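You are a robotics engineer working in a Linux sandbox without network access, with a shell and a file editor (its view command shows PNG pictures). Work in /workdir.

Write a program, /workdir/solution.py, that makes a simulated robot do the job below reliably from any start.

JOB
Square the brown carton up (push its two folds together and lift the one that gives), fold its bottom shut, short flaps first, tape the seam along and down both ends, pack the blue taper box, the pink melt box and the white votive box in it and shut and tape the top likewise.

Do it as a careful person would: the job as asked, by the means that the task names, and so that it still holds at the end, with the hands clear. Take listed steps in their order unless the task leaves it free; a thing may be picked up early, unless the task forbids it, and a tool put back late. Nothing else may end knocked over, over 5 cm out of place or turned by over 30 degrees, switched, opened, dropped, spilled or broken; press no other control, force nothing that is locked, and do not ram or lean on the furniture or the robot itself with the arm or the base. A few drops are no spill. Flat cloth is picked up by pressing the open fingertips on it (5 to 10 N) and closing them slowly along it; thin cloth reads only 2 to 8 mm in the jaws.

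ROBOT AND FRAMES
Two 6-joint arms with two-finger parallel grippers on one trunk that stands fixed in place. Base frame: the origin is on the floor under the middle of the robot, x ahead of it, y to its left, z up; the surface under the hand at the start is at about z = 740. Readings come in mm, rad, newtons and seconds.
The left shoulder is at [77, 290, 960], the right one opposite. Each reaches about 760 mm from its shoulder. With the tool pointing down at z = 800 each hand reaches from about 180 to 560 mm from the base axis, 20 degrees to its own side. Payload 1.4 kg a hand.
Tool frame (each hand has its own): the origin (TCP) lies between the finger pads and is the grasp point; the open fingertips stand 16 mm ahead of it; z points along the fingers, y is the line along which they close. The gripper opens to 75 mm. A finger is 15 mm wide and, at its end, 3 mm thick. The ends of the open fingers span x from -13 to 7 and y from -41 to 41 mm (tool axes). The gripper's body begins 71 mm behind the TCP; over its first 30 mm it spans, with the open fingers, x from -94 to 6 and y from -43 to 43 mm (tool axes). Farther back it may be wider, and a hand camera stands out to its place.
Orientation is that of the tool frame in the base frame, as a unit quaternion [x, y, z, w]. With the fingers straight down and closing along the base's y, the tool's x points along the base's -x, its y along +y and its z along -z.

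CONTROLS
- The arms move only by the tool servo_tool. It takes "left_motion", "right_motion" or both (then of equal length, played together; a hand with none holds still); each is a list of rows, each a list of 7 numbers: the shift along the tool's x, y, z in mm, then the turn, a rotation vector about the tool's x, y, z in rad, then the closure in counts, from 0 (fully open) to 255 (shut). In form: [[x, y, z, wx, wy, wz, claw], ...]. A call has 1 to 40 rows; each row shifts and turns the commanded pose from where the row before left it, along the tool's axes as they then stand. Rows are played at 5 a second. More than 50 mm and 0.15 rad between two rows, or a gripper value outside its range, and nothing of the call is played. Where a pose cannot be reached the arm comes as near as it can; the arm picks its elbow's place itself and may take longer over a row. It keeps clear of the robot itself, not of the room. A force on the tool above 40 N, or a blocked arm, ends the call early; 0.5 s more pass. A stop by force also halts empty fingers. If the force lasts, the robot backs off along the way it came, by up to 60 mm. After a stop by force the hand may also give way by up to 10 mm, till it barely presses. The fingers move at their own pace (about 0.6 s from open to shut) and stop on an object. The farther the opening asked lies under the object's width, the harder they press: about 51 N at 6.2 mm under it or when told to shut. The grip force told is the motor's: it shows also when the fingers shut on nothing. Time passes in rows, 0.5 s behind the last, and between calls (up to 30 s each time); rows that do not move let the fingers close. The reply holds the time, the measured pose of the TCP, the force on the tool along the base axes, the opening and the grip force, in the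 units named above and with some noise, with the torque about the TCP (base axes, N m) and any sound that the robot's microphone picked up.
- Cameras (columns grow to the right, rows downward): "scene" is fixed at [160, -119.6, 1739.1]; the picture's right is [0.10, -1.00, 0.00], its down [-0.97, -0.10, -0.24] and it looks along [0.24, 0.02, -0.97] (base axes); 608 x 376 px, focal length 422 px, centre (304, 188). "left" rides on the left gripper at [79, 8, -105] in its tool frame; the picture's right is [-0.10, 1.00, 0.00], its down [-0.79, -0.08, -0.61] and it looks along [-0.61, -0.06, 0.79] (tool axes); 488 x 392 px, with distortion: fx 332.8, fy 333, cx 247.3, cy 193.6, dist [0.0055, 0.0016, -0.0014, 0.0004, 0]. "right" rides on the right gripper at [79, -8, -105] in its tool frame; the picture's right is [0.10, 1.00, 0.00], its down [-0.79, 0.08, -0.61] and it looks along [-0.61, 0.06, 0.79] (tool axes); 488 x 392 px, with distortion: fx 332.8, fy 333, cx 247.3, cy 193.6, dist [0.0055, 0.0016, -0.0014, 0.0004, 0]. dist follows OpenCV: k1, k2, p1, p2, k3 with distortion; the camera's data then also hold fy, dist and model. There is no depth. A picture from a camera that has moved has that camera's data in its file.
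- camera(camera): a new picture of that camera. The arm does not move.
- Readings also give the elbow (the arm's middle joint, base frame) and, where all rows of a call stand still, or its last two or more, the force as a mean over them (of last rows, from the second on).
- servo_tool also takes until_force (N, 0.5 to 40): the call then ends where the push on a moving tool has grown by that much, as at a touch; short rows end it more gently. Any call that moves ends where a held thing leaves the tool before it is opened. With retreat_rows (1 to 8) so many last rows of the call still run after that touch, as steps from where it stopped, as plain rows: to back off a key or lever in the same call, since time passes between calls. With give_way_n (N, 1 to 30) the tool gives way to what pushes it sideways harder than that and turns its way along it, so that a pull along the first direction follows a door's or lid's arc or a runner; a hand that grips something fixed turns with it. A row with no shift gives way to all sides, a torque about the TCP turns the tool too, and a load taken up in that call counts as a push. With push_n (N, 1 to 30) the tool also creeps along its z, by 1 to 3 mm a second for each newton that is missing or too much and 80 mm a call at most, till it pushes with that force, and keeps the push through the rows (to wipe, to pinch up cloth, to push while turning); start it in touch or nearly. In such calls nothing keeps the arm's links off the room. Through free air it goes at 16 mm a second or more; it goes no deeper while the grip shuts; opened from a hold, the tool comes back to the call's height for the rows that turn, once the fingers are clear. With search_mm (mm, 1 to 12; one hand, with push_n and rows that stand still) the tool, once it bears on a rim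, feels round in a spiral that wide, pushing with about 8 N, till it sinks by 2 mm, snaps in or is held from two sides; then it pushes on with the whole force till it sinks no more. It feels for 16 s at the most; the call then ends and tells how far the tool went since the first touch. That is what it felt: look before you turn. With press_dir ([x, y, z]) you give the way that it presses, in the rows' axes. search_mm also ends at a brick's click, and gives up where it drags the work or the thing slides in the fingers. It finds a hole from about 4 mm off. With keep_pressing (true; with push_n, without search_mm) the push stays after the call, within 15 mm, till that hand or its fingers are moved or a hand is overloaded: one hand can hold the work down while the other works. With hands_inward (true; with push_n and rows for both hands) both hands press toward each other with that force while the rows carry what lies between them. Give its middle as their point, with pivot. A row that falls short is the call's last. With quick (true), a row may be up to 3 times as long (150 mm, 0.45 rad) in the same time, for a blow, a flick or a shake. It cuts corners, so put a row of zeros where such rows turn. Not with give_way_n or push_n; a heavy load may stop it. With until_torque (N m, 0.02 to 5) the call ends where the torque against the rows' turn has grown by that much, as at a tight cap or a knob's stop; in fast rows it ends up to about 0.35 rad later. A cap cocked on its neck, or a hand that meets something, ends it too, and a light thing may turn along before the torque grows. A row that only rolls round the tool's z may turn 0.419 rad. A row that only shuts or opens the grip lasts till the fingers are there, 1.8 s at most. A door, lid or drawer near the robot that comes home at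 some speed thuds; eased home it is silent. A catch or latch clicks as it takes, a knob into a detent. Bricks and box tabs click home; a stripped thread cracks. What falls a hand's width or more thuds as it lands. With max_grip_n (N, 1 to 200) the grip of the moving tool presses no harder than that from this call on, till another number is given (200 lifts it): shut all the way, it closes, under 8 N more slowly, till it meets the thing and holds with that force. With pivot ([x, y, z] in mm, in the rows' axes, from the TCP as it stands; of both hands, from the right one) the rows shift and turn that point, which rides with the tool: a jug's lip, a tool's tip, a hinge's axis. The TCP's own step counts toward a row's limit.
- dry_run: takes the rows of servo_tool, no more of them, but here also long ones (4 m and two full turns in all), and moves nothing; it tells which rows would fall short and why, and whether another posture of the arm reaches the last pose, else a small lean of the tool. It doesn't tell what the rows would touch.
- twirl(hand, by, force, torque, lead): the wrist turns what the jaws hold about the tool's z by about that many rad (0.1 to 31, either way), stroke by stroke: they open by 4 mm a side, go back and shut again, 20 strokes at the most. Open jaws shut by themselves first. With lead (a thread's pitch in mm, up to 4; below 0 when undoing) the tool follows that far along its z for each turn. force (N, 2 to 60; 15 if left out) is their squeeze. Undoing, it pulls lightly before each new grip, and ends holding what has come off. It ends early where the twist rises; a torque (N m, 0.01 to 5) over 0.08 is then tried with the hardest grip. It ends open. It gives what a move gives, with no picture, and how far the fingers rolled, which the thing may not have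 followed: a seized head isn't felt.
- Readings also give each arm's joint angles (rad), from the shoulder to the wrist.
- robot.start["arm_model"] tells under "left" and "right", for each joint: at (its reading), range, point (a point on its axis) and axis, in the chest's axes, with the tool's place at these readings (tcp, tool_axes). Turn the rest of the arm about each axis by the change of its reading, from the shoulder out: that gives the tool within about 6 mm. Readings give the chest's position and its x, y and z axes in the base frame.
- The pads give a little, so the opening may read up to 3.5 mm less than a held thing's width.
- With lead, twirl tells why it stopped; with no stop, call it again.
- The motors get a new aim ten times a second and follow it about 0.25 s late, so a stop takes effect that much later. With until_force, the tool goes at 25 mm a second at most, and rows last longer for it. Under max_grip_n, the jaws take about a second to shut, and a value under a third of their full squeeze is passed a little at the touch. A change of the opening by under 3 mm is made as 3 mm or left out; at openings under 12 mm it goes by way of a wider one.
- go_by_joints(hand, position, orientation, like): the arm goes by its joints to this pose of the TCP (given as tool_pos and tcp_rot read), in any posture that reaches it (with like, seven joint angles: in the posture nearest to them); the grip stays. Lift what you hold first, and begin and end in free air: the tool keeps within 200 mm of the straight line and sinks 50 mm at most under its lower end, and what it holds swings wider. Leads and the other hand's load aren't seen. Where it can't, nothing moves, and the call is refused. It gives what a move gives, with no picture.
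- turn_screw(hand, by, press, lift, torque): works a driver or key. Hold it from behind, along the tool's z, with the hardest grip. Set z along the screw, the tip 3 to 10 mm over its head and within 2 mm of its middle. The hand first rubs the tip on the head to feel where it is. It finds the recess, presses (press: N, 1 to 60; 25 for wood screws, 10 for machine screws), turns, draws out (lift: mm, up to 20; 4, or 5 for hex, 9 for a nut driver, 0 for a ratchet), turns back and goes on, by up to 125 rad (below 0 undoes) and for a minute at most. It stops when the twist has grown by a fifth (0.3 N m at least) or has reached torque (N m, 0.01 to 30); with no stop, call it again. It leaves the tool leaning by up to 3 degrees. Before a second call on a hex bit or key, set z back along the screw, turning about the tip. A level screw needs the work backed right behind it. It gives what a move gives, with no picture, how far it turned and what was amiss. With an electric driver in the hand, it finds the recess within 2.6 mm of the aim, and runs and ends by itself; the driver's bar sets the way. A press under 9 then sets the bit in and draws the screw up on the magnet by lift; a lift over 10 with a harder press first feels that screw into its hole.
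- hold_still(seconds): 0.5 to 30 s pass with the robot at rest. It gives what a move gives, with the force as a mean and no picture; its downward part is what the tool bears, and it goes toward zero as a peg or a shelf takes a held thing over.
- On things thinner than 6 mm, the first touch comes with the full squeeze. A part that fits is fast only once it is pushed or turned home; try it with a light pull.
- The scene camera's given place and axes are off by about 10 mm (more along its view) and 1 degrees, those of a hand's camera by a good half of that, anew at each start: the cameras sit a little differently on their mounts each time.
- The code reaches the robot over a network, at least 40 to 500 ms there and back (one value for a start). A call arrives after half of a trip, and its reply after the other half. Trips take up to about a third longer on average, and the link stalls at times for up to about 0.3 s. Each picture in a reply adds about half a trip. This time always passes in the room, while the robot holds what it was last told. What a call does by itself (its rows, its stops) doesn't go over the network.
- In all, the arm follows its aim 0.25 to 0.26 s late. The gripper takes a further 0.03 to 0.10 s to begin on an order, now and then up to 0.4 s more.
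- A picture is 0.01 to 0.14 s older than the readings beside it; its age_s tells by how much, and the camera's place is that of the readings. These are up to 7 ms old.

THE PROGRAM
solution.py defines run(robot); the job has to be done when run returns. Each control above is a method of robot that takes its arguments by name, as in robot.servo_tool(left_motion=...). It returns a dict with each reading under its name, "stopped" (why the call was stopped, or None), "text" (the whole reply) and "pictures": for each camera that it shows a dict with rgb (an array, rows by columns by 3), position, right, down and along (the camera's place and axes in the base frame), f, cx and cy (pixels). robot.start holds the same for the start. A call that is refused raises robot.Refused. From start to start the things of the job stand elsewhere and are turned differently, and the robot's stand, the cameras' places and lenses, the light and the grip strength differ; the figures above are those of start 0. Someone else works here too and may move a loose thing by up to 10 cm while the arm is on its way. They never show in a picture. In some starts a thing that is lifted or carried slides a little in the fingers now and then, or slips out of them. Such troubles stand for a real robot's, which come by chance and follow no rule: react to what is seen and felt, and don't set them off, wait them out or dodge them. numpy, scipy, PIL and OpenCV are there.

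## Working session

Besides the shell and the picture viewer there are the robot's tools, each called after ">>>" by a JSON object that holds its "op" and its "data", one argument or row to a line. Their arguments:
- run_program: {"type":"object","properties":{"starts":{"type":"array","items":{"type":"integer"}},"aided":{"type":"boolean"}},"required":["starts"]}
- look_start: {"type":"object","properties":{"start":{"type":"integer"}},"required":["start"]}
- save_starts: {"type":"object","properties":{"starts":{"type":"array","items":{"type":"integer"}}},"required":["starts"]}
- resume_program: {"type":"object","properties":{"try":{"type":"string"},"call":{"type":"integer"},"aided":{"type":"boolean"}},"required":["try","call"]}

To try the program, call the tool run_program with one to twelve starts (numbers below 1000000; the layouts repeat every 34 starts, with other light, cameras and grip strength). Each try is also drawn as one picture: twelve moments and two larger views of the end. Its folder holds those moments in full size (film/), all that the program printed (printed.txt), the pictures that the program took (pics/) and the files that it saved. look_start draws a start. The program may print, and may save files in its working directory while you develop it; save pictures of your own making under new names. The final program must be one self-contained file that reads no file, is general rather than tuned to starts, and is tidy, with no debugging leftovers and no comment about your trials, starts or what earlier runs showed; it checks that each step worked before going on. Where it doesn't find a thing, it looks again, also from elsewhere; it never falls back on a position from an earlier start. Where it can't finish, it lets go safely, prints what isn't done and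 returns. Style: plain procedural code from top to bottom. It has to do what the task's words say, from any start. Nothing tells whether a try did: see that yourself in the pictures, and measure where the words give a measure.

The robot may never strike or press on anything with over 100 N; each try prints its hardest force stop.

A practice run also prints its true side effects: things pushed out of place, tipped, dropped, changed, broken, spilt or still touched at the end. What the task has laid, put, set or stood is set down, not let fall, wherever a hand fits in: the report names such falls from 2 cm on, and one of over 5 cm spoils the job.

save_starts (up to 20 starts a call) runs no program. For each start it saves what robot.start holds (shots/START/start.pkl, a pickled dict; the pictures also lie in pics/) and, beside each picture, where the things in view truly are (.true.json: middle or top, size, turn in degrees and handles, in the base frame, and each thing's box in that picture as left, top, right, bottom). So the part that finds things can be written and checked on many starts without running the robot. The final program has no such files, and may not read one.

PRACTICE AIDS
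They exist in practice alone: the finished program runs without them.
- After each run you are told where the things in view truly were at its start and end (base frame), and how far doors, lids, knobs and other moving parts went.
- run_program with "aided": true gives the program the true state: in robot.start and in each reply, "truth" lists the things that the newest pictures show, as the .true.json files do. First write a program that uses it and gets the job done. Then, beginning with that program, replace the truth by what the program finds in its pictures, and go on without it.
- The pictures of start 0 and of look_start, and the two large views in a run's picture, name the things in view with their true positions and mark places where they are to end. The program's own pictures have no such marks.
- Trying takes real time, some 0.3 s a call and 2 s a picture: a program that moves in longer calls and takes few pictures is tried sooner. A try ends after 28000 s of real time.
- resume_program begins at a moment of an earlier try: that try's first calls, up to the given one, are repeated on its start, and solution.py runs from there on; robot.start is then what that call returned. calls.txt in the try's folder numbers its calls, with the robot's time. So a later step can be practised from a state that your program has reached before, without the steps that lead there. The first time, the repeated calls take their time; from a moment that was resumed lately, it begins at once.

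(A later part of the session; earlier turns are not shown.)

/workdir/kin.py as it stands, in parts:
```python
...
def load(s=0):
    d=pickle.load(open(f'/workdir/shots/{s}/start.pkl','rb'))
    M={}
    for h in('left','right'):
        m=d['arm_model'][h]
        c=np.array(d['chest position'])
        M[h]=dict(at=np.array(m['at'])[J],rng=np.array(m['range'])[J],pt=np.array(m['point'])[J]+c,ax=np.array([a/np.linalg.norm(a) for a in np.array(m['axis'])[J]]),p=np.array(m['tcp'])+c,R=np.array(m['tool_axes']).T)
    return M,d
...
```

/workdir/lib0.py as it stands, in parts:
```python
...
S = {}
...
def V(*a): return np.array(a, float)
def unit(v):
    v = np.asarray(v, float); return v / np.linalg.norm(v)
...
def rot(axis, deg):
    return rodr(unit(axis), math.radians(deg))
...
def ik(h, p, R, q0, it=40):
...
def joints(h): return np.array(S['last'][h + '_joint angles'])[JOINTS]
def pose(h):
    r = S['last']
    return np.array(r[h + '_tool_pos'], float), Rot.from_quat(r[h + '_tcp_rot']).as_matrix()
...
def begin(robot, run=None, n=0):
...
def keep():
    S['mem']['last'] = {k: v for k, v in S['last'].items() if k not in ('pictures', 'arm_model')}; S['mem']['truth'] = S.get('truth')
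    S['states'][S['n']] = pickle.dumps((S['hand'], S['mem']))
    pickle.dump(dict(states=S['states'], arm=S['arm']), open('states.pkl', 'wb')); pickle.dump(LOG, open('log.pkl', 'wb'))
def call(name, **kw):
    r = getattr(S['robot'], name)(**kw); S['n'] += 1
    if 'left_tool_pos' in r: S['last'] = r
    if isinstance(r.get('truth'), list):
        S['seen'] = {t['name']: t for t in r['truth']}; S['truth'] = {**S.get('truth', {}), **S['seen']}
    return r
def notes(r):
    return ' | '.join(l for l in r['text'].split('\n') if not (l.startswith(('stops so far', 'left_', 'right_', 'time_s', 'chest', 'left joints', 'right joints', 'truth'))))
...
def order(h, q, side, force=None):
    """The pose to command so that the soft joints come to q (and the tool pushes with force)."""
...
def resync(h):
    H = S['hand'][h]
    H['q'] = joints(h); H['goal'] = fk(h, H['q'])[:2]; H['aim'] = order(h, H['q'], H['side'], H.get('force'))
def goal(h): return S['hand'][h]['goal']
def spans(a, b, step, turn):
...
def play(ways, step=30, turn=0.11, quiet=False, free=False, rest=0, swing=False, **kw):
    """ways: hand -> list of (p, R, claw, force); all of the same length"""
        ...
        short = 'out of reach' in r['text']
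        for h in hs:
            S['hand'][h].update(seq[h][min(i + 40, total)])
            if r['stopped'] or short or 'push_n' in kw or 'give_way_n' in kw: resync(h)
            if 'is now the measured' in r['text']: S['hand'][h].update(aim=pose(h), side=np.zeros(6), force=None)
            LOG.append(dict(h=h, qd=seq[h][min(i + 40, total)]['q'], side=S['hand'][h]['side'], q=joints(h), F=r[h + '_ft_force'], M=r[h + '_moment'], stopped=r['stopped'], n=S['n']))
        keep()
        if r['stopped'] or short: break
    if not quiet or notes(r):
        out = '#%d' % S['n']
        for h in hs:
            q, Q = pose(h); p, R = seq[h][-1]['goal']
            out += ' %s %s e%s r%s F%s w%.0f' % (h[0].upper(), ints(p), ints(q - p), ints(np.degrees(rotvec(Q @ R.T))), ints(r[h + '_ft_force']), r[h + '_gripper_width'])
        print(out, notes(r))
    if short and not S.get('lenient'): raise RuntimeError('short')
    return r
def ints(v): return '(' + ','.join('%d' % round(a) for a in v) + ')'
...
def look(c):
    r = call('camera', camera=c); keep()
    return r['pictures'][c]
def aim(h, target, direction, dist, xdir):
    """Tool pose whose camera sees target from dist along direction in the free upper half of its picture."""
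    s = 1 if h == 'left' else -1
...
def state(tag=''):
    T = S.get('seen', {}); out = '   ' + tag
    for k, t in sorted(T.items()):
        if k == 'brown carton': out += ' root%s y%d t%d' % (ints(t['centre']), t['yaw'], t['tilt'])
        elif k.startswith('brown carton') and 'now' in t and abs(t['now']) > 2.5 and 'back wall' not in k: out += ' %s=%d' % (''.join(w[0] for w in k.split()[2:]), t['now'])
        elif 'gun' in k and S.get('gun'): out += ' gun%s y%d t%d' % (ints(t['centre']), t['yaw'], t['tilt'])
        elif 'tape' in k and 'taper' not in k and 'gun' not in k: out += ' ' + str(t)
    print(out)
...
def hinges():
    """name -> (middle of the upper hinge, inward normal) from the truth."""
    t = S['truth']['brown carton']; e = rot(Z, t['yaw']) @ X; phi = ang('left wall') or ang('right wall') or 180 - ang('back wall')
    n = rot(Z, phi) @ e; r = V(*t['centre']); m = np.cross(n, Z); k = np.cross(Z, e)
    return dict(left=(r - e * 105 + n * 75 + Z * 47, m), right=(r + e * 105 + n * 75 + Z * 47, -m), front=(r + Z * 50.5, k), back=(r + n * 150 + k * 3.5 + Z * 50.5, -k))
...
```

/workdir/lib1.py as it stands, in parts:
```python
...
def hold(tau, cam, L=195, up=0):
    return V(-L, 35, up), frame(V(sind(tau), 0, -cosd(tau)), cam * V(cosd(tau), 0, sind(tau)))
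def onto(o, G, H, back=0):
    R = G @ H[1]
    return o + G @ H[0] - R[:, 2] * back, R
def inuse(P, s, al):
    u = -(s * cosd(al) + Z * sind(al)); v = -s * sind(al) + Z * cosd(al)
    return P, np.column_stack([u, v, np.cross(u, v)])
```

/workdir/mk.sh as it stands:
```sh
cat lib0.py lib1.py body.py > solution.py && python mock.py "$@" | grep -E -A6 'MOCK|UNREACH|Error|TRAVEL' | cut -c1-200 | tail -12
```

View /workdir/view/m.png

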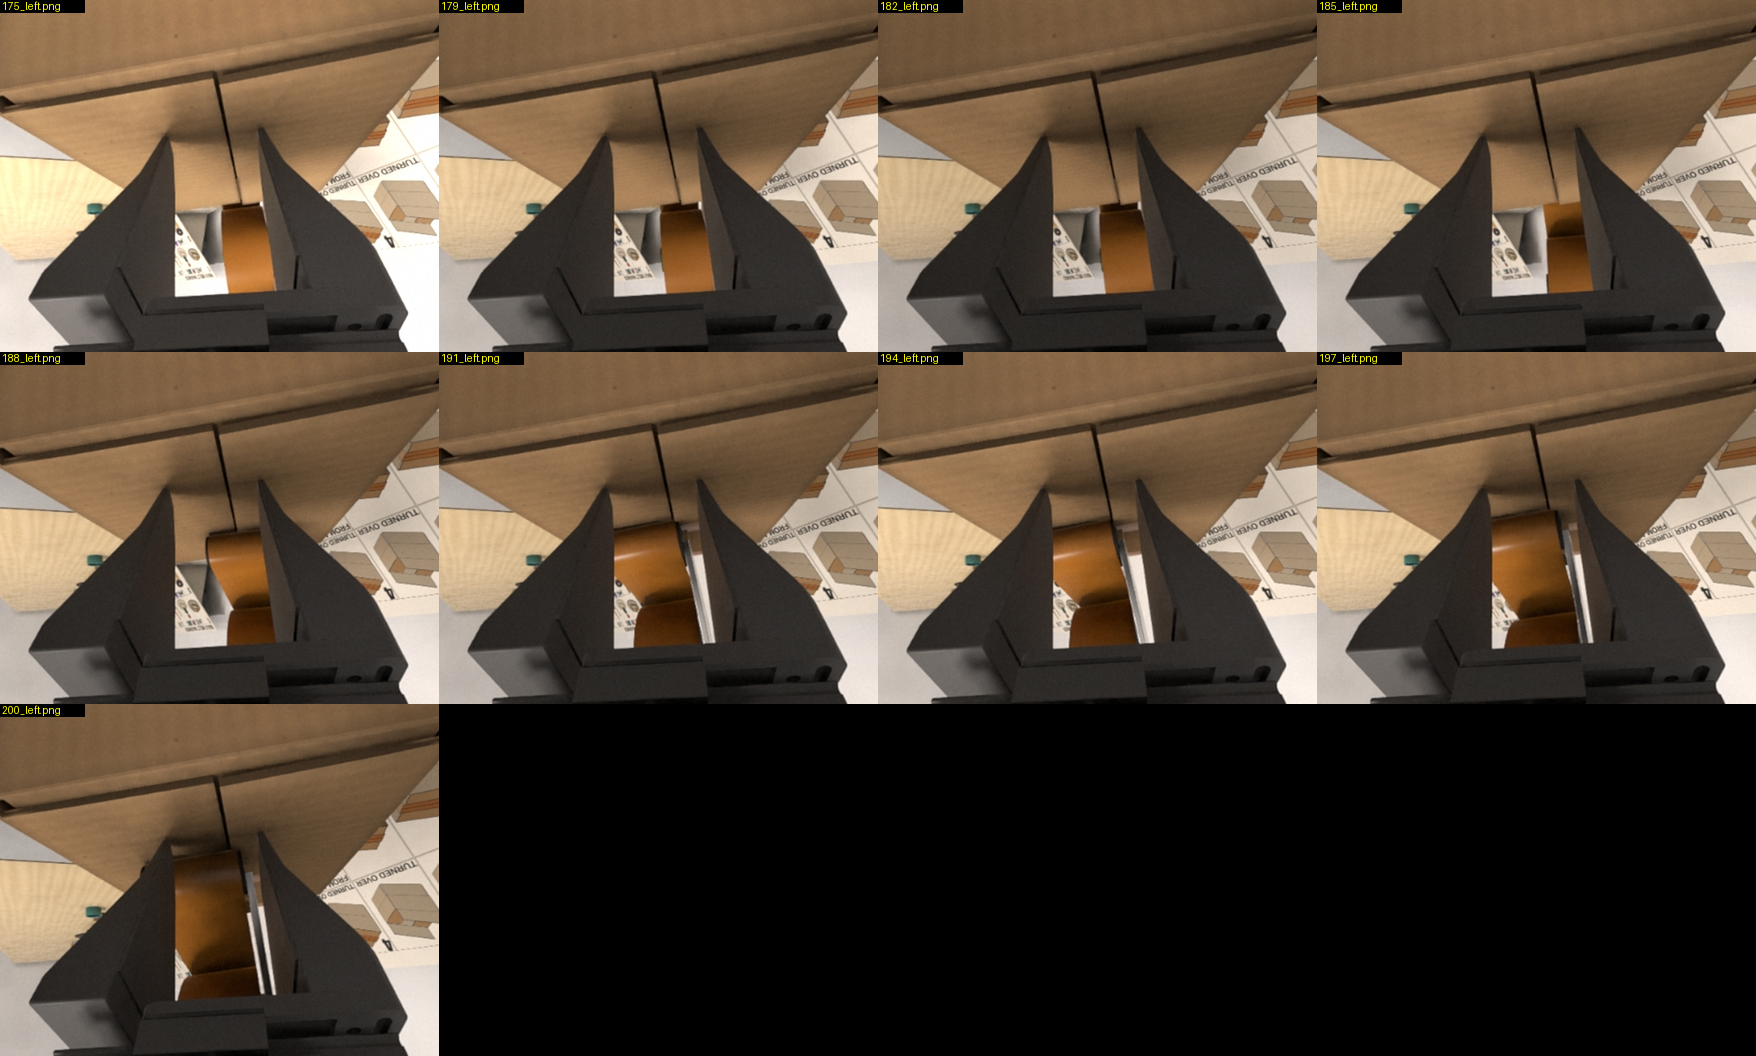

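View /workdir/runs/047_start18/film.png

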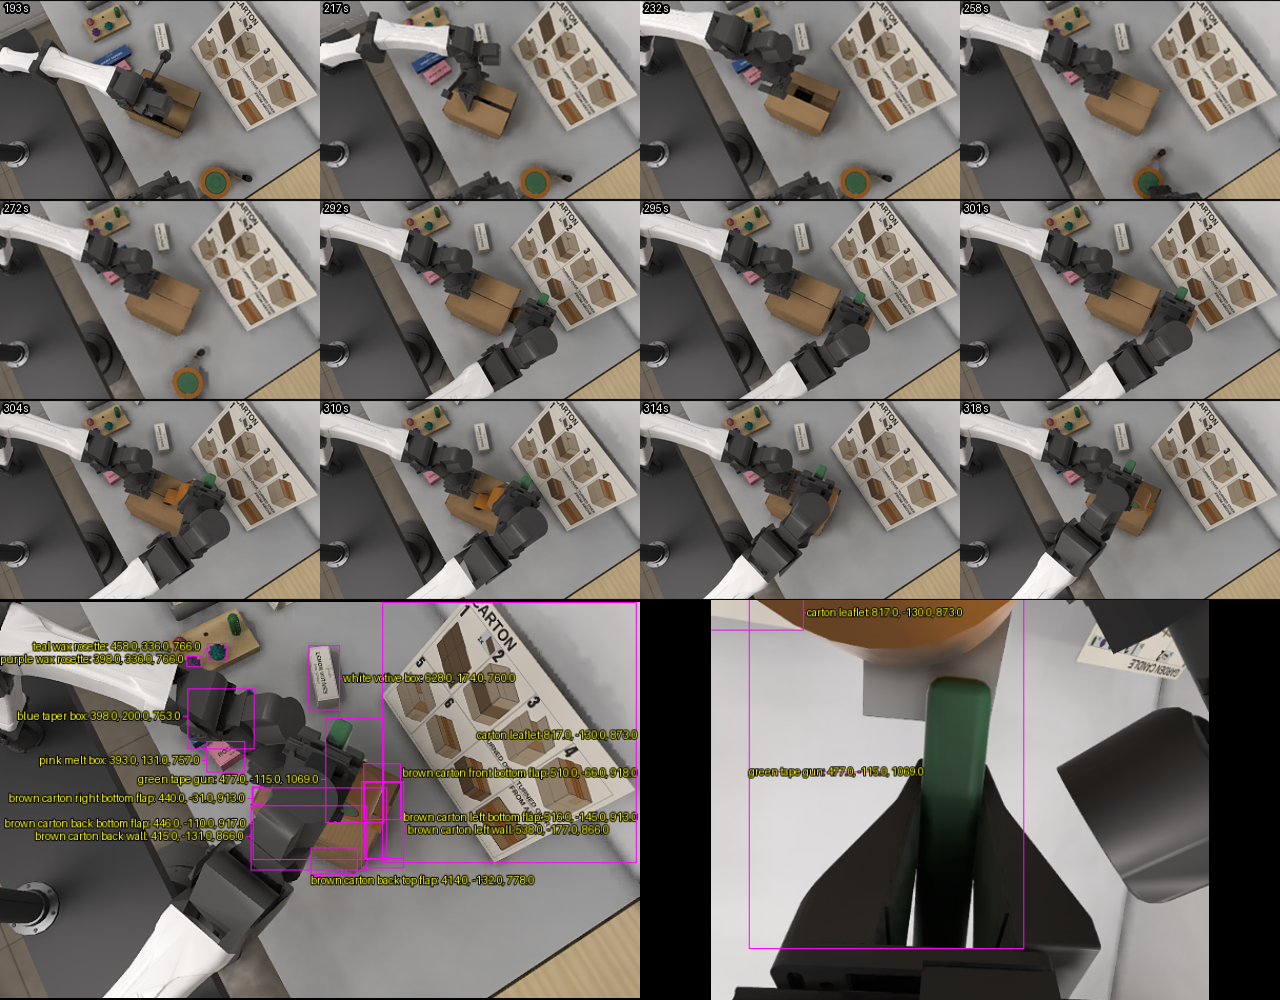

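```bash
cd /workdir; python - <<'E'
from PIL import Image
fs=['184','187','190','193','196','199']
W=Image.new('RGB',(3*600,2*500))
for i,f in enumerate(fs):
    im=Image.open('runs/047_start18/pics/%s_scene.png'%f).crop((250,130,430,280)).resize((600,500),Image.LANCZOS)
    W.paste(im,(i%3*600,i//3*500))
W.save('view/m.png')
E
python - <<'E'
import json
for f in ['174','178','181','184','187','190','199']:
    import glob
    for g in glob.glob('/workdir/runs/047_start18/pics/%s_scene*.json'%f): 
        d=json.load(open(g)); print(g[-20:], list(d.keys()) if isinstance(d,dict) else [t['name'] for t in d])
E
```

```text
/pics/174_scene.json ['position', 'right', 'down', 'along', 'f', 'cx', 'cy', 'age_s']
/pics/178_scene.json ['position', 'right', 'down', 'along', 'f', 'cx', 'cy', 'age_s']
/pics/181_scene.json ['position', 'right', 'down', 'along', 'f', 'cx', 'cy', 'age_s']
/pics/184_scene.json ['position', 'right', 'down', 'along', 'f', 'cx', 'cy', 'age_s']
/pics/187_scene.json ['position', 'right', 'down', 'along', 'f', 'cx', 'cy', 'age_s']
/pics/190_scene.json ['position', 'right', 'down', 'along', 'f', 'cx', 'cy', 'age_s']
/pics/199_scene.json ['position', 'right', 'down', 'along', 'f', 'cx', 'cy', 'age_s']
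```

View /workdir/view/m.png

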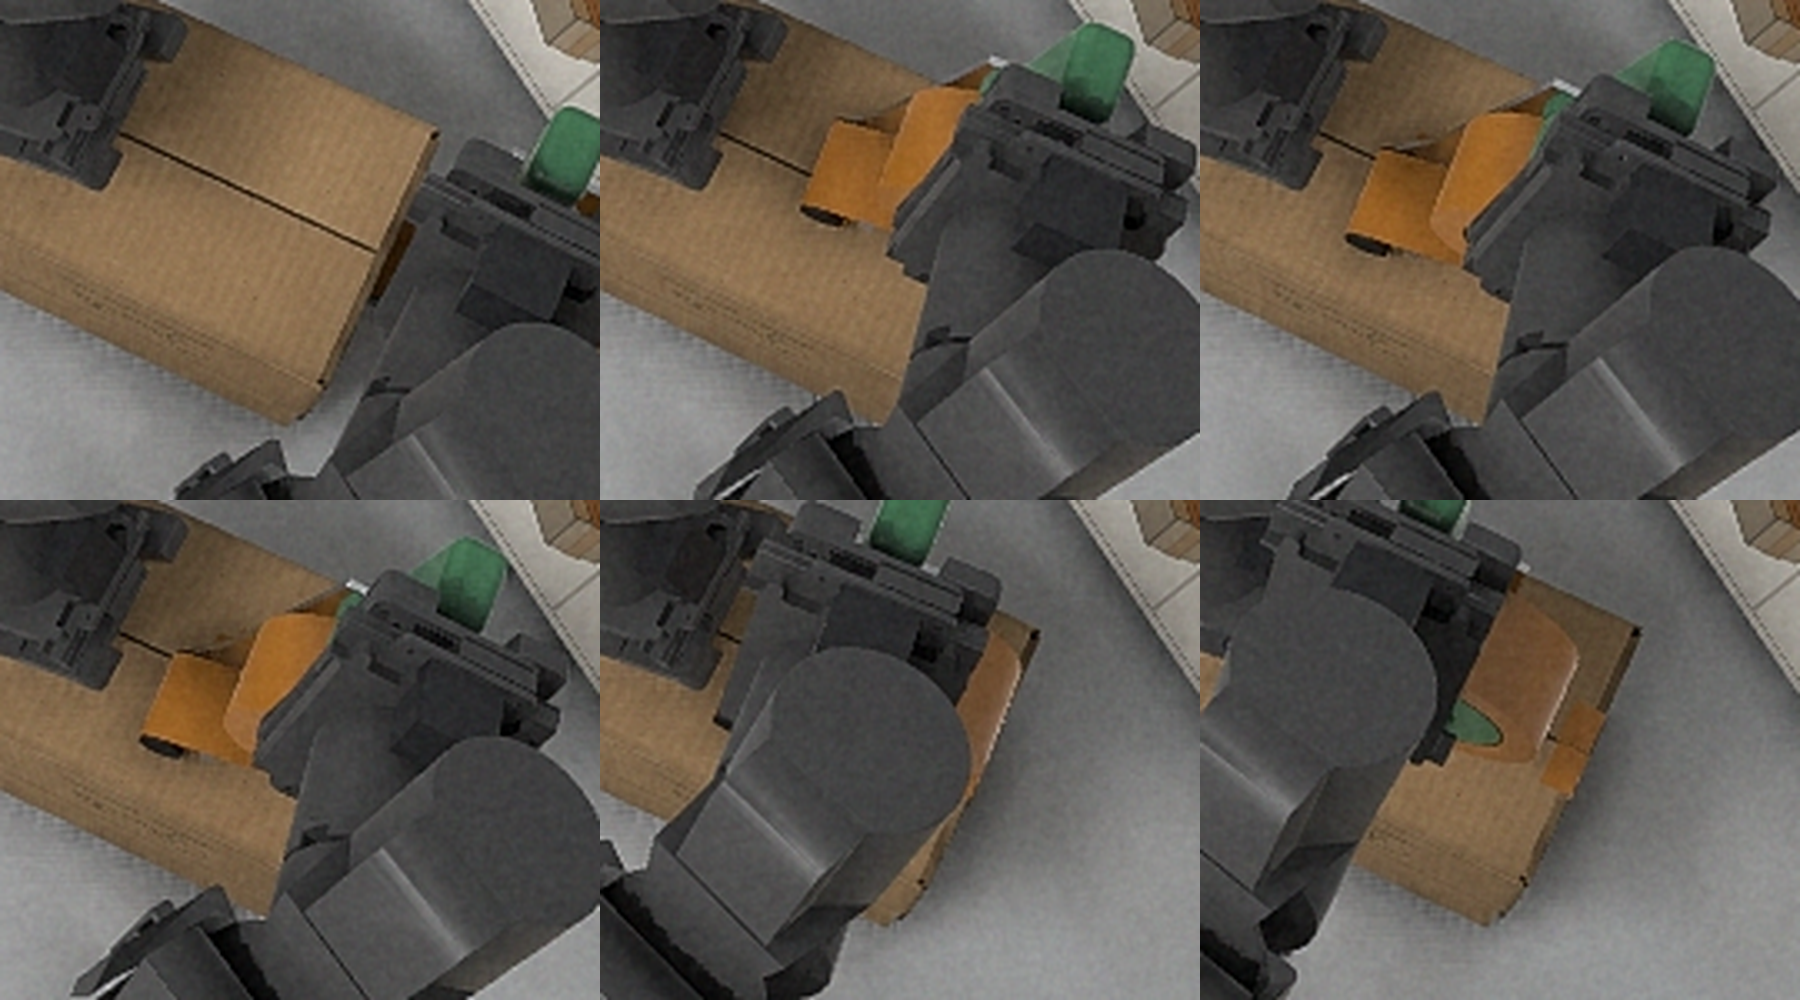

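```bash
cd /workdir
sed -n 130,142p runs/047_start18/calls.txt; python - <<'E'
s=open('/workdir/lib0.py').read()
s=s.replace('''def goal(h): return''','''def resync_on(h, point, normal):
    """Like resync, but a point of the tool keeps its aim along the normal of what it presses on."""
    H = S['hand'][h]; old = H['goal']; p, R = pose(h)
    p = p + normal * (normal @ (old[0] + old[1] @ point - p - R @ point))
    H['q'] = ik(h, p, R, joints(h))[0]; H['goal'] = p, R; H['aim'] = order(h, H['q'], H['side'], H.get('force'))
def goal(h): return''')
open('/workdir/lib0.py','w').write(s)
E
cat > body.py <<'E'
def run(robot):
    begin(robot, '047_start18', 134); S['lenient'] = 1; S['gun'] = 1
    h = 'right'; call('hold_still', seconds=0.5)
    K = hinges(); c = (K['front'][0] + K['back'][0]) / 2; s = np.cross(K['front'][1], Z); s *= np.sign(s[1]); n = np.cross(Z, s)
    G = rot(s, 0) @ inuse(c, s, 90.3)[1]; o = V(571, -233, 1001) + G @ V(141, -52, 0); p, R = pose(h)
    H = (G.T @ (p - o), G.T @ R); ROLLER = H[1].T @ -H[0]; print(H[0], (o - c) @ s, (o - c) @ n, o[2] - c[2])
    def at(d, z, al, fs=0, fd=0):
        p, R = onto(*inuse(c + s * d + Z * z, s, al), H)
        return p, R, None, (s * fs - Z * fd, ROLLER)
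    def step(st, normal=None, pics=('left',)):
        if normal is None: resync(h)
        else: resync_on(h, ROLLER, normal)
        r = play({h: [at(*st)]}, step=5, turn=0.05, rest=1, quiet=True)
        p, R = pose(h); P = p + R @ ROLLER - c; u = R @ H[1].T @ X
        print('#%d' % S['n'], st, 'roller', ints((P @ s, P @ n, P[2])), 'al %.0f lean %.0f' % (math.degrees(math.atan2(-u[2], -u @ s)), math.degrees(u @ n)), 'F', ints((r[h + '_ft_force'] @ s, r[h + '_ft_force'] @ n, r[h + '_ft_force'][2])))
        for k in pics: look(k)
    W = -119.5
    step((-128, -55, 86)); step((W, -55, 86, 2), s); step((W, -40, 86, 2, -1), s); step((W, -25, 86, 2, -1), s); step((W, -10, 86, 2, -1), s); step((W, 0, 84, 1.5, -1), s)
    step((-117, 8, 80, 1.5, 0), unit(Z - s)); step((-110, 13.5, 75, 1.5, 2), unit(2 * Z - s), ('left', 'scene')); step((-100, 14.5, 70, 1.5, 3), Z)
    for d in (-85, -70, -50, -30): step((d, 14.5, 75, 1.5, 3), Z, ('left', 'scene'))
    state()
E
sh mk.sh 047 134
```

```text
130 279.7 s camera
131 281.9 s servo_tool
132 282.2 s camera
133 288.9 s servo_tool
134 290.4 s servo_tool
135 291.6 s servo_tool
136 291.9 s camera
137 292.4 s camera
138 292.9 s camera
139 294.9 s servo_tool
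140 295.2 s camera
141 295.7 s camera
142 297.5 s servo_tool
MOCK OK, time 25
```

```bash
cd /workdir; sed -i "s/'047_start18', 134/'047_start18', 135/" body.py; sh mk.sh 047 135
```

```text
MOCK OK, time 25
```

>>> {"op": "resume_program", "data": {
  "try": "runs/047_start18",
  "call": 135,
  "aided": true
}}

```text
start 18: the program ran to its end; ended at 327 s after 32 calls; force stops 0; side effects: carton back bottom is still touched; tape gun is still touched; picture: runs/048_start18/film.png
truly, at the start (base frame, mm): brown carton middle [428.0, -55.0, 742.0], turned -90.0 degrees; blue taper box middle [398.0, 200.0, 753.0], turned 2.0 degrees; brown carton inside top [383.0, -55.0, 818.0], turned -90.0 degrees; pink melt box middle [396.0, 118.0, 757.0], turned 5.0 degrees; white votive box middle [628.0, 174.0, 760.0], turned -110.0 degrees; purple wax rosette middle [398.0, 336.0, 766.0], turned 132.0 degrees; teal wax rosette middle [458.0, 336.0, 766.0], turned -154.0 degrees; brown carton front bottom flap middle [339.0, -55.0, 742.0], turned to 0.0 degrees (shut 90.0, open 0.0); brown carton left bottom flap middle [343.0, -25.0, 748.0], turned to 0.0 degrees (shut 90.0, open 0.0); pink wax bloom middle [398.0, 394.0, 766.0], turned 95.0 degrees; brown carton back bottom flap middle [339.0, -205.0, 751.0], turned to 0.0 degrees (shut 90.0, open 0.0); plant board middle [458.0, 365.0, 750.0], turned -90.0 degrees; tall wax cactus middle [518.0, 365.0, 782.0], turned -117.0 degrees; brown carton left wall middle [428.0, -25.0, 748.0], turned to 2.0 degrees (shut 90.0, open 0.0); brown carton back wall middle [428.0, -205.0, 751.0], turned to 178.0 degrees (shut 90.0, open 0.0); brown carton left top flap middle [513.0, -25.0, 748.0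], turned to 0.0 degrees (shut 90.0, open 0.0)
truly, at the end (base frame, mm): brown carton middle [540.0, -45.0, 866.0], turned 124.0 degrees; blue taper box middle [398.0, 200.0, 753.0], turned 2.0 degrees; brown carton inside top [476.0, -88.0, 911.0], turned 124.0 degrees; pink melt box middle [393.0, 131.0, 757.0], turned 7.0 degrees; white votive box middle [628.0, 174.0, 760.0], turned -110.0 degrees; brown carton right bottom flap middle [438.0, -32.0, 913.0], turned to 90.0 degrees (shut 90.0, open 0.0); brown carton back bottom flap middle [445.0, -111.0, 917.0], turned to 90.3 degrees (shut 90.0, open 0.0); brown carton right wall middle [417.0, 0.0, 866.0], turned to 90.5 degrees (shut 90.0, open 0.0); brown carton front bottom flap middle [508.0, -67.0, 917.0], turned to 89.5 degrees (shut 90.0, open 0.0); green tape gun middle [488.0, -99.0, 1081.0], turned -51.0 degrees; brown carton back wall middle [413.0, -133.0, 866.0], turned to 89.5 degrees (shut 90.0, open 0.0); brown carton left bottom flap middle [515.0, -146.0, 913.0], turned to 90.0 degrees (shut 90.0, open 0.0); brown carton back top flap middle [413.0, -133.0, 778.0], turned to -0.3 degrees (shut 90.0, open 0.0); brown carton left wall middle [536.0, -178.0, 866.0], turned to 90.5 degrees (shut 90.0, open 0.0); carton leaflet middle [817.0, -130.0, 873.0], turned -90.0 degrees; teal wax rosette middle [458.0, 336.0, 766.0], turned -154.0 degrees
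truly, parts that move: brown carton front bottom flap turns from 90 (shut) to 0 (open) degrees: 0 at the start, 0 to 90.3 on the way, 89.5 at the end; brown carton left bottom flap turns from 90 (shut) to 0 (open) degrees: 0 at the start, 0 to 90 on the way, 90 at the end; brown carton back bottom flap turns from 90 (shut) to 0 (open) degrees: 0 at the start, 0 to 90.3 on the way, 90.3 at the end; brown carton left wall turns from 90 (shut) to 0 (open) degrees: 2 at the start, 2 to 90.5 on the way, 90.5 at the end; brown carton back wall turns from 90 (shut) to 0 (open) degrees: 178 at the start, 89.5 to 178 on the way, 89.5 at the end; brown carton left top flap turns from 90 (shut) to 0 (open) degrees: 0 at the start, 0 to 0 on the way, 0 at the end; brown carton right bottom flap turns from 90 (shut) to 0 (open) degrees: 90 at the start, 90 to 90 on the way, 90 at the end; brown carton right wall turns from 90 (shut) to 0 (open) degrees: 89.9 at the start, 89.9 to 90.5 on the way, 90.5 at the end
[-216.6   31.7    3.4] -119.62744797828962 2.1189081998233554 -56.22579708765329
#137 (-128, -55, 86) roller (-121,-1,-54) al 87 lean -0 F (-3,-5,-3)
#139 (-119.5, -55, 86, 2) roller (-117,-1,-54) al 86 lean -0 F (-6,-7,-2)
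#141 (-119.5, -40, 86, 2, -1) roller (-118,-8,-35) al 85 lean -1 F (0,1,-8)
#143 (-119.5, -25, 86, 2, -1) roller (-119,0,-23) al 86 lean -0 F (1,3,-8)
#145 (-119.5, -10, 86, 2, -1) roller (-118,1,-5) al 86 lean -0 F (0,4,-7)
#147 (-119.5, 0, 84, 1.5, -1) roller (-119,0,-1) al 84 lean 0 F (-3,-1,-6)
#149 (-117, 8, 80, 1.5, 0) roller (-118,0,-1) al 80 lean 1 F (-6,-5,-1)
#151 (-110, 13.5, 75, 1.5, 2) roller (-117,15,-6) al 74 lean 3 F (-6,-6,-1)
#154 (-100, 14.5, 70, 1.5, 3) roller (-115,16,-8) al 68 lean 3 F (-7,-5,-1)
#156 R (507,-140,1148) e(2,-16,-21) r(-3,-2,-3) F(-2,-7,-7) w22 heard: rip
#156 (-85, 14.5, 75, 1.5, 3) roller (-113,11,-5) al 71 lean 1 F (-5,6,-7)
#159 R (499,-128,1148) e(8,-9,-5) r(-1,-3,-1) F(3,-7,-3) w22 heard: rip
#159 (-70, 14.5, 75, 1.5, 3) roller (-94,-9,12) al 72 lean -2 F (-8,1,-3)
#162 (-50, 14.5, 75, 1.5, 3) roller (26,-14,18) al 85 lean -3 F (-3,-2,-6)
#165 (-30, 14.5, 75, 1.5, 3) roller (7,-5,17) al 78 lean -1 F (1,1,-3)
    root(540,-45,866) y124 t90 bbf=90 fbf=89 lbf=90 lw=90 rbf=90 rw=90 gun(488,-99,1081) y-51 t90
```

```bash
cd /workdir; python - <<'E'
from PIL import Image
import glob
fs=sorted(glob.glob('runs/048_start18/pics/*_left.png'))[4:]
W=Image.new('RGB',(5*360,2*400+500))
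for i,f in enumerate(fs[:10]):
    W.paste(Image.open(f).crop((170,100,350,300)).resize((360,400),Image.LANCZOS),(i%5*360,i//5*400))
for i,f in enumerate(sorted(glob.glob('runs/048_start18/pics/*_scene.png'))[-3:]):
    W.paste(Image.open(f).crop((250,130,430,280)).resize((600,500),Image.LANCZOS),(i*600,800))
W.save('view/m.png')
E
```

```text
(no output)
```

View /workdir/view/m.png

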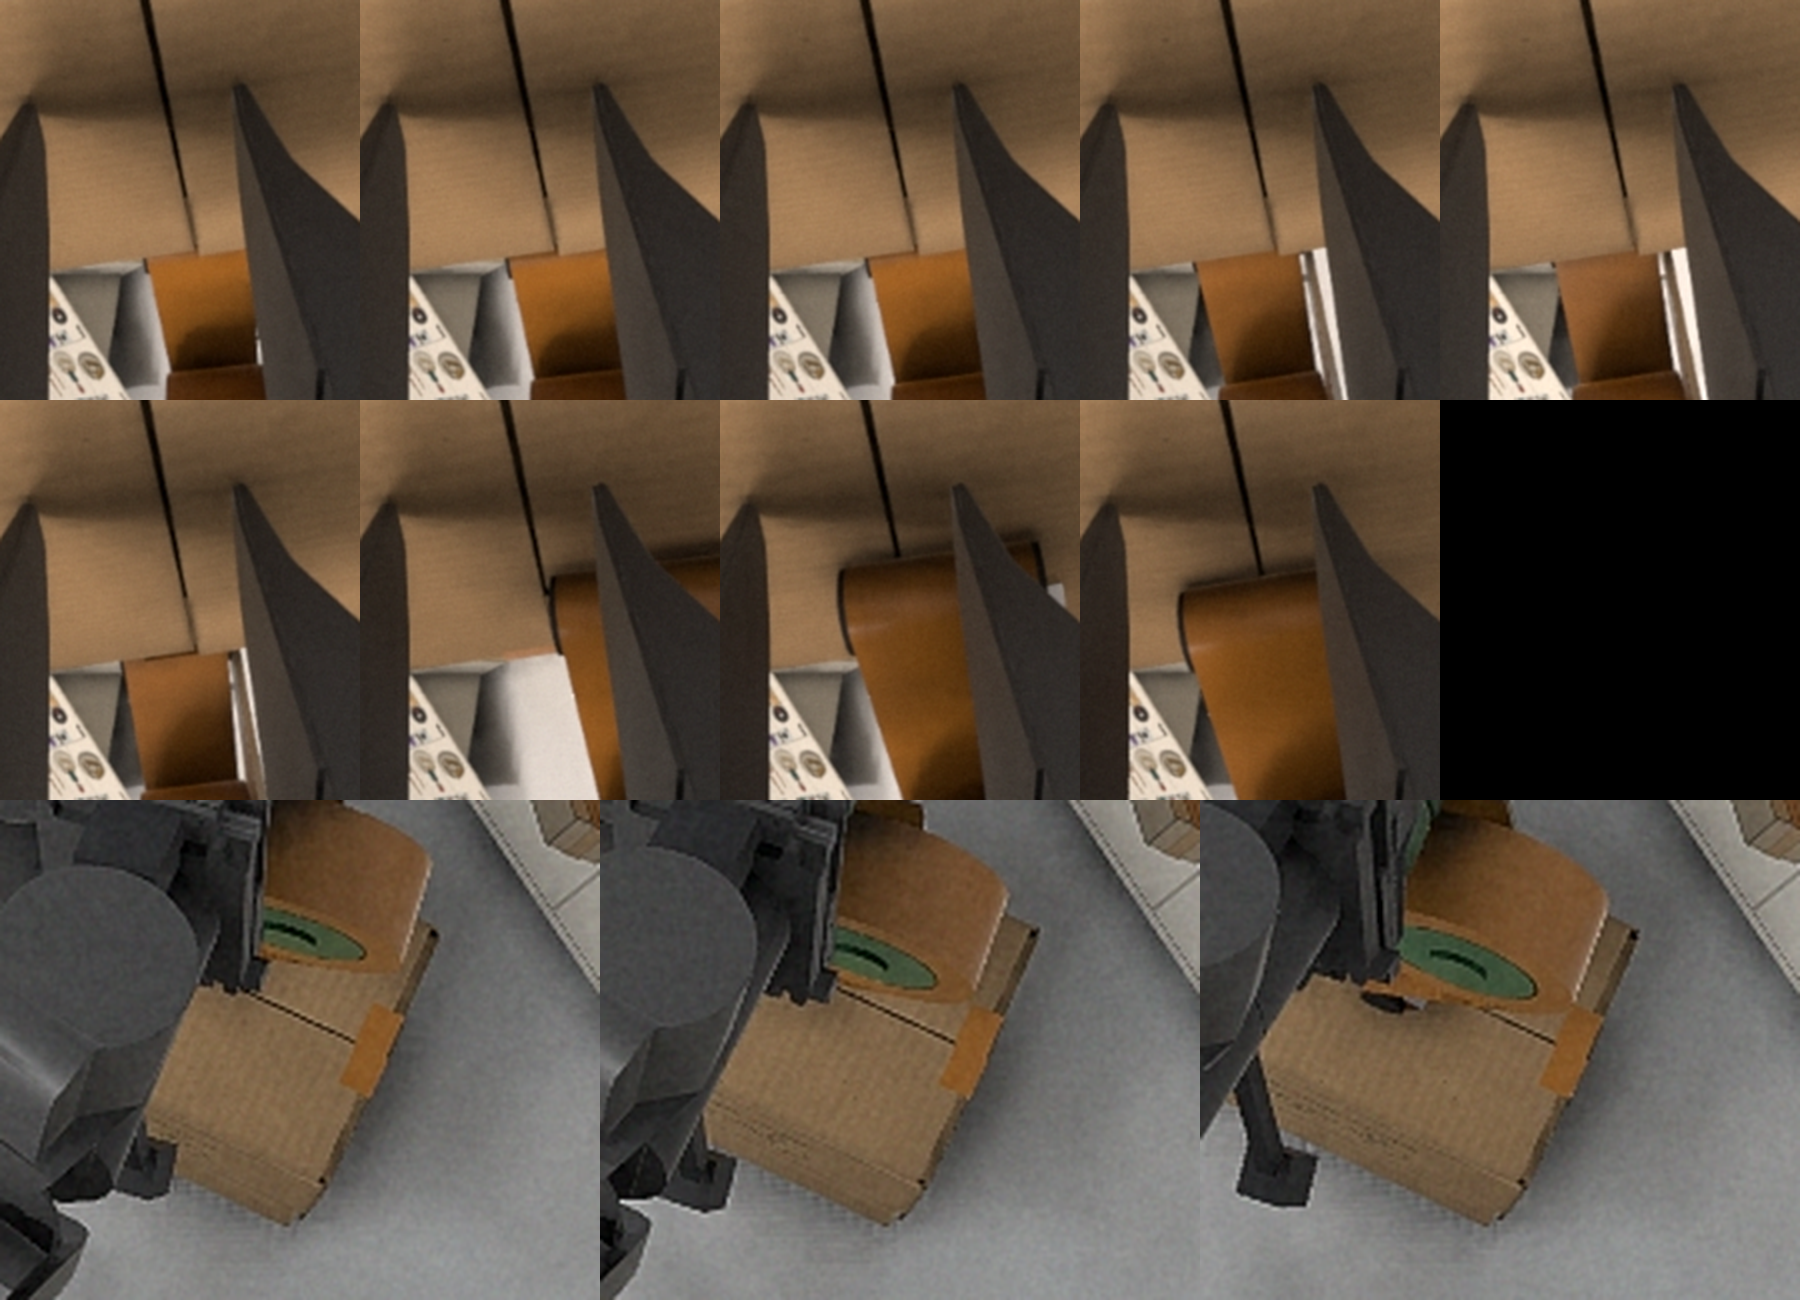

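```bash
cd /workdir
python - <<'E'
s=open('/workdir/lib0.py').read()
s=s.replace("p = p + normal * (normal @ (old[0] + old[1] @ point - p - R @ point))","normal = np.atleast_2d(normal); p = p + (normal @ (old[0] + old[1] @ point - p - R @ point)) @ normal")
s=s.replace("""    r = call('camera', camera=c); keep()
""","""    r = call('camera', camera=c); keep()
    if 'heard' in r['text']: print('   (look)', r['text'][r['text'].index('heard'):].split('\\n')[0])
""")
open('/workdir/lib0.py','w').write(s)
s=open('/workdir/body.py').read()
a=s.index("    step((-128")
s=s[:a]+"""    B = [s, Z]
    step((W, -55, 86, 1), B, ()); step((W, -55, 86, 4), B, ()); step((W, -45, 86, 4, -1), B, ()); step((W, -30, 86, 4, -1), B, ()); step((W, -15, 86, 4, -1), B, ())
    step((W, -5, 86, 4, -1), B, ()); step((W, -5, 86, -1, 0), B); step((W - 3, 8, 84, 0, 0), B, ()); step((W - 3, 20, 80, 0, 0), B); step((-105, 20, 75, 0, 0), None, ('left', 'scene'))
    step((-105, 14.5, 75, 0, 2), B, ()); step((-105, 14.5, 75, 0, 5), B)
    for d in (-90, -75, -60, -45, -30): step((d, 14.5, 75, 1.5, 5), B, ('left', 'scene'))
    state()
"""
s=s.replace("r[h + '_ft_force'][2])))","r[h + '_ft_force'][2])), notes(r))").replace("quiet=True)","quiet=2)")
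open('/workdir/body.py','w').write(s)
s=open('/workdir/lib0.py').read()
s=s.replace("if not quiet or notes(r):","if not quiet or notes(r) and quiet != 2:")
open('/workdir/lib0.py','w').write(s)
E
sh mk.sh 047 135
```

```text
MOCK OK, time 34
```

>>> {"op": "resume_program", "data": {
  "try": "runs/047_start18",
  "call": 135,
  "aided": true
}}

```text
start 18: the program ran to its end; ended at 329 s after 33 calls; force stops 0; side effects: carton back bottom is still touched; carton front bottom is still touched; tape gun is still touched; picture: runs/049_start18/film.png
truly, at the start (base frame, mm): brown carton middle [428.0, -55.0, 742.0], turned -90.0 degrees; blue taper box middle [398.0, 200.0, 753.0], turned 2.0 degrees; brown carton inside top [383.0, -55.0, 818.0], turned -90.0 degrees; pink melt box middle [396.0, 118.0, 757.0], turned 5.0 degrees; white votive box middle [628.0, 174.0, 760.0], turned -110.0 degrees; purple wax rosette middle [398.0, 336.0, 766.0], turned 132.0 degrees; teal wax rosette middle [458.0, 336.0, 766.0], turned -154.0 degrees; brown carton front bottom flap middle [339.0, -55.0, 742.0], turned to 0.0 degrees (shut 90.0, open 0.0); brown carton left bottom flap middle [343.0, -25.0, 748.0], turned to 0.0 degrees (shut 90.0, open 0.0); pink wax bloom middle [398.0, 394.0, 766.0], turned 95.0 degrees; brown carton back bottom flap middle [339.0, -205.0, 751.0], turned to 0.0 degrees (shut 90.0, open 0.0); plant board middle [458.0, 365.0, 750.0], turned -90.0 degrees; tall wax cactus middle [518.0, 365.0, 782.0], turned -117.0 degrees; brown carton left wall middle [428.0, -25.0, 748.0], turned to 2.0 degrees (shut 90.0, open 0.0); brown carton back wall middle [428.0, -205.0, 751.0], turned to 178.0 degrees (shut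 90.0, open 0.0); brown carton left top flap middle [513.0, -25.0, 748.0], turned to 0.0 degrees (shut 90.0, open 0.0)
truly, at the end (base frame, mm): brown carton middle [540.0, -46.0, 866.0], turned 124.0 degrees; blue taper box middle [398.0, 200.0, 753.0], turned 2.0 degrees; brown carton inside top [477.0, -89.0, 911.0], turned 124.0 degrees; pink melt box middle [393.0, 131.0, 757.0], turned 7.0 degrees; white votive box middle [628.0, 174.0, 760.0], turned -110.0 degrees; brown carton right bottom flap middle [439.0, -32.0, 913.0], turned to 90.0 degrees (shut 90.0, open 0.0); brown carton right wall middle [417.0, -1.0, 866.0], turned to 90.3 degrees (shut 90.0, open 0.0); brown carton back bottom flap middle [445.0, -111.0, 917.0], turned to 90.3 degrees (shut 90.0, open 0.0); brown carton front bottom flap middle [509.0, -67.0, 918.0], turned to 88.1 degrees (shut 90.0, open 0.0); green tape gun middle [539.0, -185.0, 1076.0], turned -54.0 degrees; brown carton back wall middle [413.0, -132.0, 866.0], turned to 89.7 degrees (shut 90.0, open 0.0); brown carton left bottom flap middle [515.0, -146.0, 913.0], turned to 90.0 degrees (shut 90.0, open 0.0); brown carton back top flap middle [413.0, -133.0, 778.0], turned to -0.7 degrees (shut 90.0, open 0.0); brown carton left wall middle [536.0, -178.0, 866.0], turned to 90.3 degrees (shut 90.0, open 0.0); carton leaflet middle [817.0, -130.0, 873.0], turned -90.0 degrees; teal wax rosette middle [458.0, 336.0, 766.0], turned -154.0 degrees
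truly, parts that move: brown carton front bottom flap turns from 90 (shut) to 0 (open) degrees: 0 at the start, 0 to 88.2 on the way, 88.1 at the end; brown carton left bottom flap turns from 90 (shut) to 0 (open) degrees: 0 at the start, 0 to 90 on the way, 90 at the end; brown carton back bottom flap turns from 90 (shut) to 0 (open) degrees: 0 at the start, 0 to 90.3 on the way, 90.3 at the end; brown carton left wall turns from 90 (shut) to 0 (open) degrees: 2 at the start, 2 to 90.3 on the way, 90.3 at the end; brown carton back wall turns from 90 (shut) to 0 (open) degrees: 178 at the start, 89.7 to 178 on the way, 89.7 at the end; brown carton left top flap turns from 90 (shut) to 0 (open) degrees: 0 at the start, 0 to 0 on the way, 0 at the end; brown carton right bottom flap turns from 90 (shut) to 0 (open) degrees: 90 at the start, 90 to 90 on the way, 90 at the end; brown carton right wall turns from 90 (shut) to 0 (open) degrees: 90 at the start, 90 to 90.3 on the way, 90.3 at the end
[-216.6   31.7    3.4] -119.62744797828962 2.1189081998233554 -56.22579708765329
#137 (-119.5, -55, 86, 1) roller (-119,-2,-51) al 86 lean -0 F (-4,-5,-3) 
#138 (-119.5, -55, 86, 4) roller (-115,-1,-51) al 86 lean -0 F (-8,-5,-3) 
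#139 (-119.5, -45, 86, 4, -1) roller (-116,-2,-40) al 86 lean -0 F (-5,0,-9) heard: rip
#140 (-119.5, -30, 86, 4, -1) roller (-116,-2,-24) al 86 lean -0 F (-4,0,-9) 
#141 (-119.5, -15, 86, 4, -1) roller (-116,-1,-4) al 86 lean -0 F (-2,4,-8) heard: rip
#142 (-119.5, -5, 86, 4, -1) roller (-107,-1,11) al 87 lean -1 F (-1,3,-8) 
#143 (-119.5, -5, 86, -1, 0) roller (-129,6,10) al 83 lean 1 F (2,4,-8) 
#145 (-122.5, 8, 84, 0, 0) roller (-123,1,20) al 85 lean 0 F (4,5,-9) 
#146 (-122.5, 20, 80, 0, 0) roller (-121,-3,26) al 81 lean 1 F (-3,-6,-1) 
#148 (-105, 20, 75, 0, 0) roller (-105,1,21) al 75 lean 0 F (-3,-5,-1) 
#151 (-105, 14.5, 75, 0, 2) roller (-113,3,14) al 74 lean 0 F (-2,-6,0) 
#152 (-105, 14.5, 75, 0, 5) roller (-114,8,7) al 75 lean 1 F (2,4,-5) 
#154 (-90, 14.5, 75, 1.5, 5) roller (-112,6,6) al 74 lean 1 F (-6,-5,2) heard: rip
#157 (-75, 14.5, 75, 1.5, 5) roller (-111,4,7) al 74 lean 1 F (-6,-4,2) 
#160 (-60, 14.5, 75, 1.5, 5) roller (-105,-2,10) al 73 lean -0 F (-8,-5,2) 
#163 (-45, 14.5, 75, 1.5, 5) roller (-103,0,11) al 73 lean 0 F (-7,-1,-5) 
#166 (-30, 14.5, 75, 1.5, 5) roller (-101,1,11) al 73 lean 0 F (-8,-1,-4) 
    root(540,-46,866) y124 t90 bbf=90 fbf=88 lbf=90 lw=90 rbf=90 rw=90 gun(539,-185,1076) y-54 t91
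```

```bash
cd /workdir; cat > tv.py <<'E'
from PIL import Image
import glob,sys
run=glob.glob('runs/%s*'%sys.argv[1])[0]
fs=sorted(glob.glob(run+'/pics/*_left.png'))[-10:]
W=Image.new('RGB',(5*360,2*400+500))
for i,f in enumerate(fs[:10]):
    W.paste(Image.open(f).crop((170,100,350,300)).resize((360,400),Image.LANCZOS),(i%5*360,i//5*400))
for i,f in enumerate(sorted(glob.glob(run+'/pics/*_scene.png'))[-3:]):
    W.paste(Image.open(f).crop((250,130,430,280)).resize((600,500),Image.LANCZOS),(i*600,800))
W.resize((1350,975),Image.LANCZOS).save('view/m.png')
E
python tv.py 049
```

```text
(no output)
```

View /workdir/view/m.png

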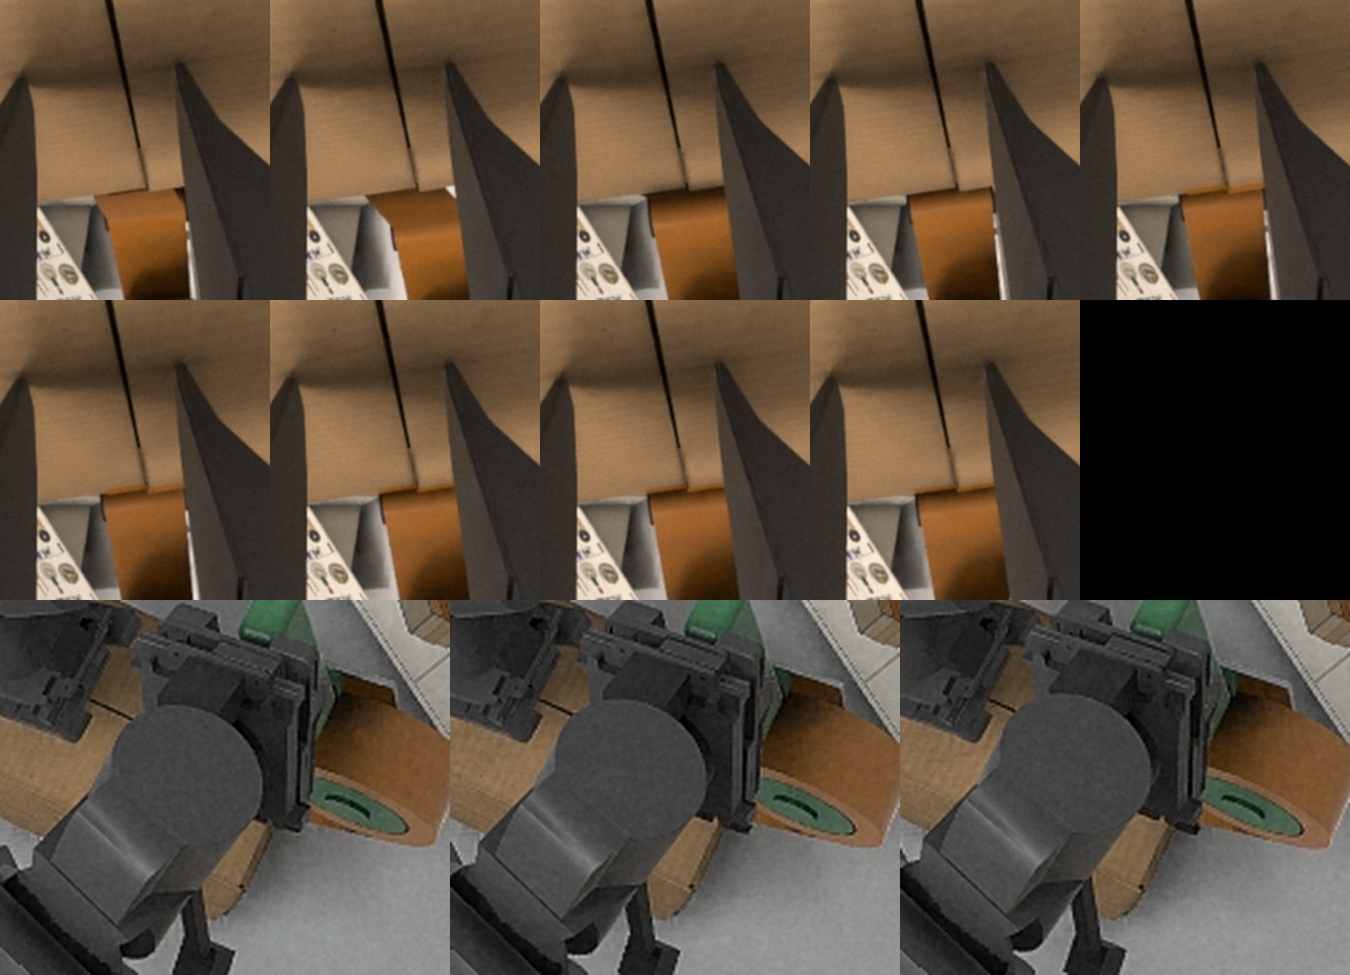

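```bash
cd /workdir
cat >> lib1.py <<'E'
def tape_setup():
    h = 'right'; M = S['mem']
    if 'H' not in M:
        M['c'] = V(476.4, -88.9, 916.5); M['s'] = unit(V(-55.9, 82.9, 0))
        old = pickle.loads(pickle.load(open('/workdir/runs/047_start18/states.pkl', 'rb'))['states'][135])[1]['last']
        p, R = np.array(old['right_tool_pos']), Rot.from_quat(old['right_tcp_rot']).as_matrix()
        G = inuse(M['c'], M['s'], 90.3)[1]; o = V(571, -233, 1001) + G @ V(141, -52, 0); M['H'] = (G.T @ (p - o), G.T @ R)
    c, s, H = M['c'], M['s'], M['H']; n = np.cross(Z, s); ROLLER = H[1].T @ -H[0]
    def at(d, z, al, fs=0, fd=0):
        p, R = onto(*inuse(c + s * d + Z * z, s, al), H)
        return p, R, None, (s * fs - Z * fd, ROLLER)
    def step(st, normal=None, pics=(), v=5):
        if normal is None: resync(h)
        else: resync_on(h, ROLLER, normal)
        r = play({h: [at(*st)]}, step=v, turn=0.05, rest=1, quiet=2)
        p, R = pose(h); P = p + R @ ROLLER - c; u = R @ H[1].T @ X
        print('#%d' % S['n'], st, 'roller', ints((P @ s, P @ n, P[2])), 'al %.0f lean %.0f' % (math.degrees(math.atan2(-u[2], -u @ s)), math.degrees(u @ n)), notes(r))
        for k in pics: look(k)
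    return c, s, at, step
E
cat > body.py <<'E'
def run(robot):
    begin(robot, '049_start18', 148); S['lenient'] = 1; S['gun'] = 1
    c, s, at, step = tape_setup(); B = [s, Z]; LS = ('left', 'scene')
    step((-88, 20, 75, 1, 0), None, ('left',)); step((-88, 14.5, 75, 1, 2), B); step((-88, 14.5, 75, 1, 5), B, ('left',))
    for d in (-75, -60, -45, -30, -15): step((d, 14.5, 78, 2, 5), B, LS)
    state()
E
sh mk.sh 049 148
```

```text
MOCK OK, time 13
```

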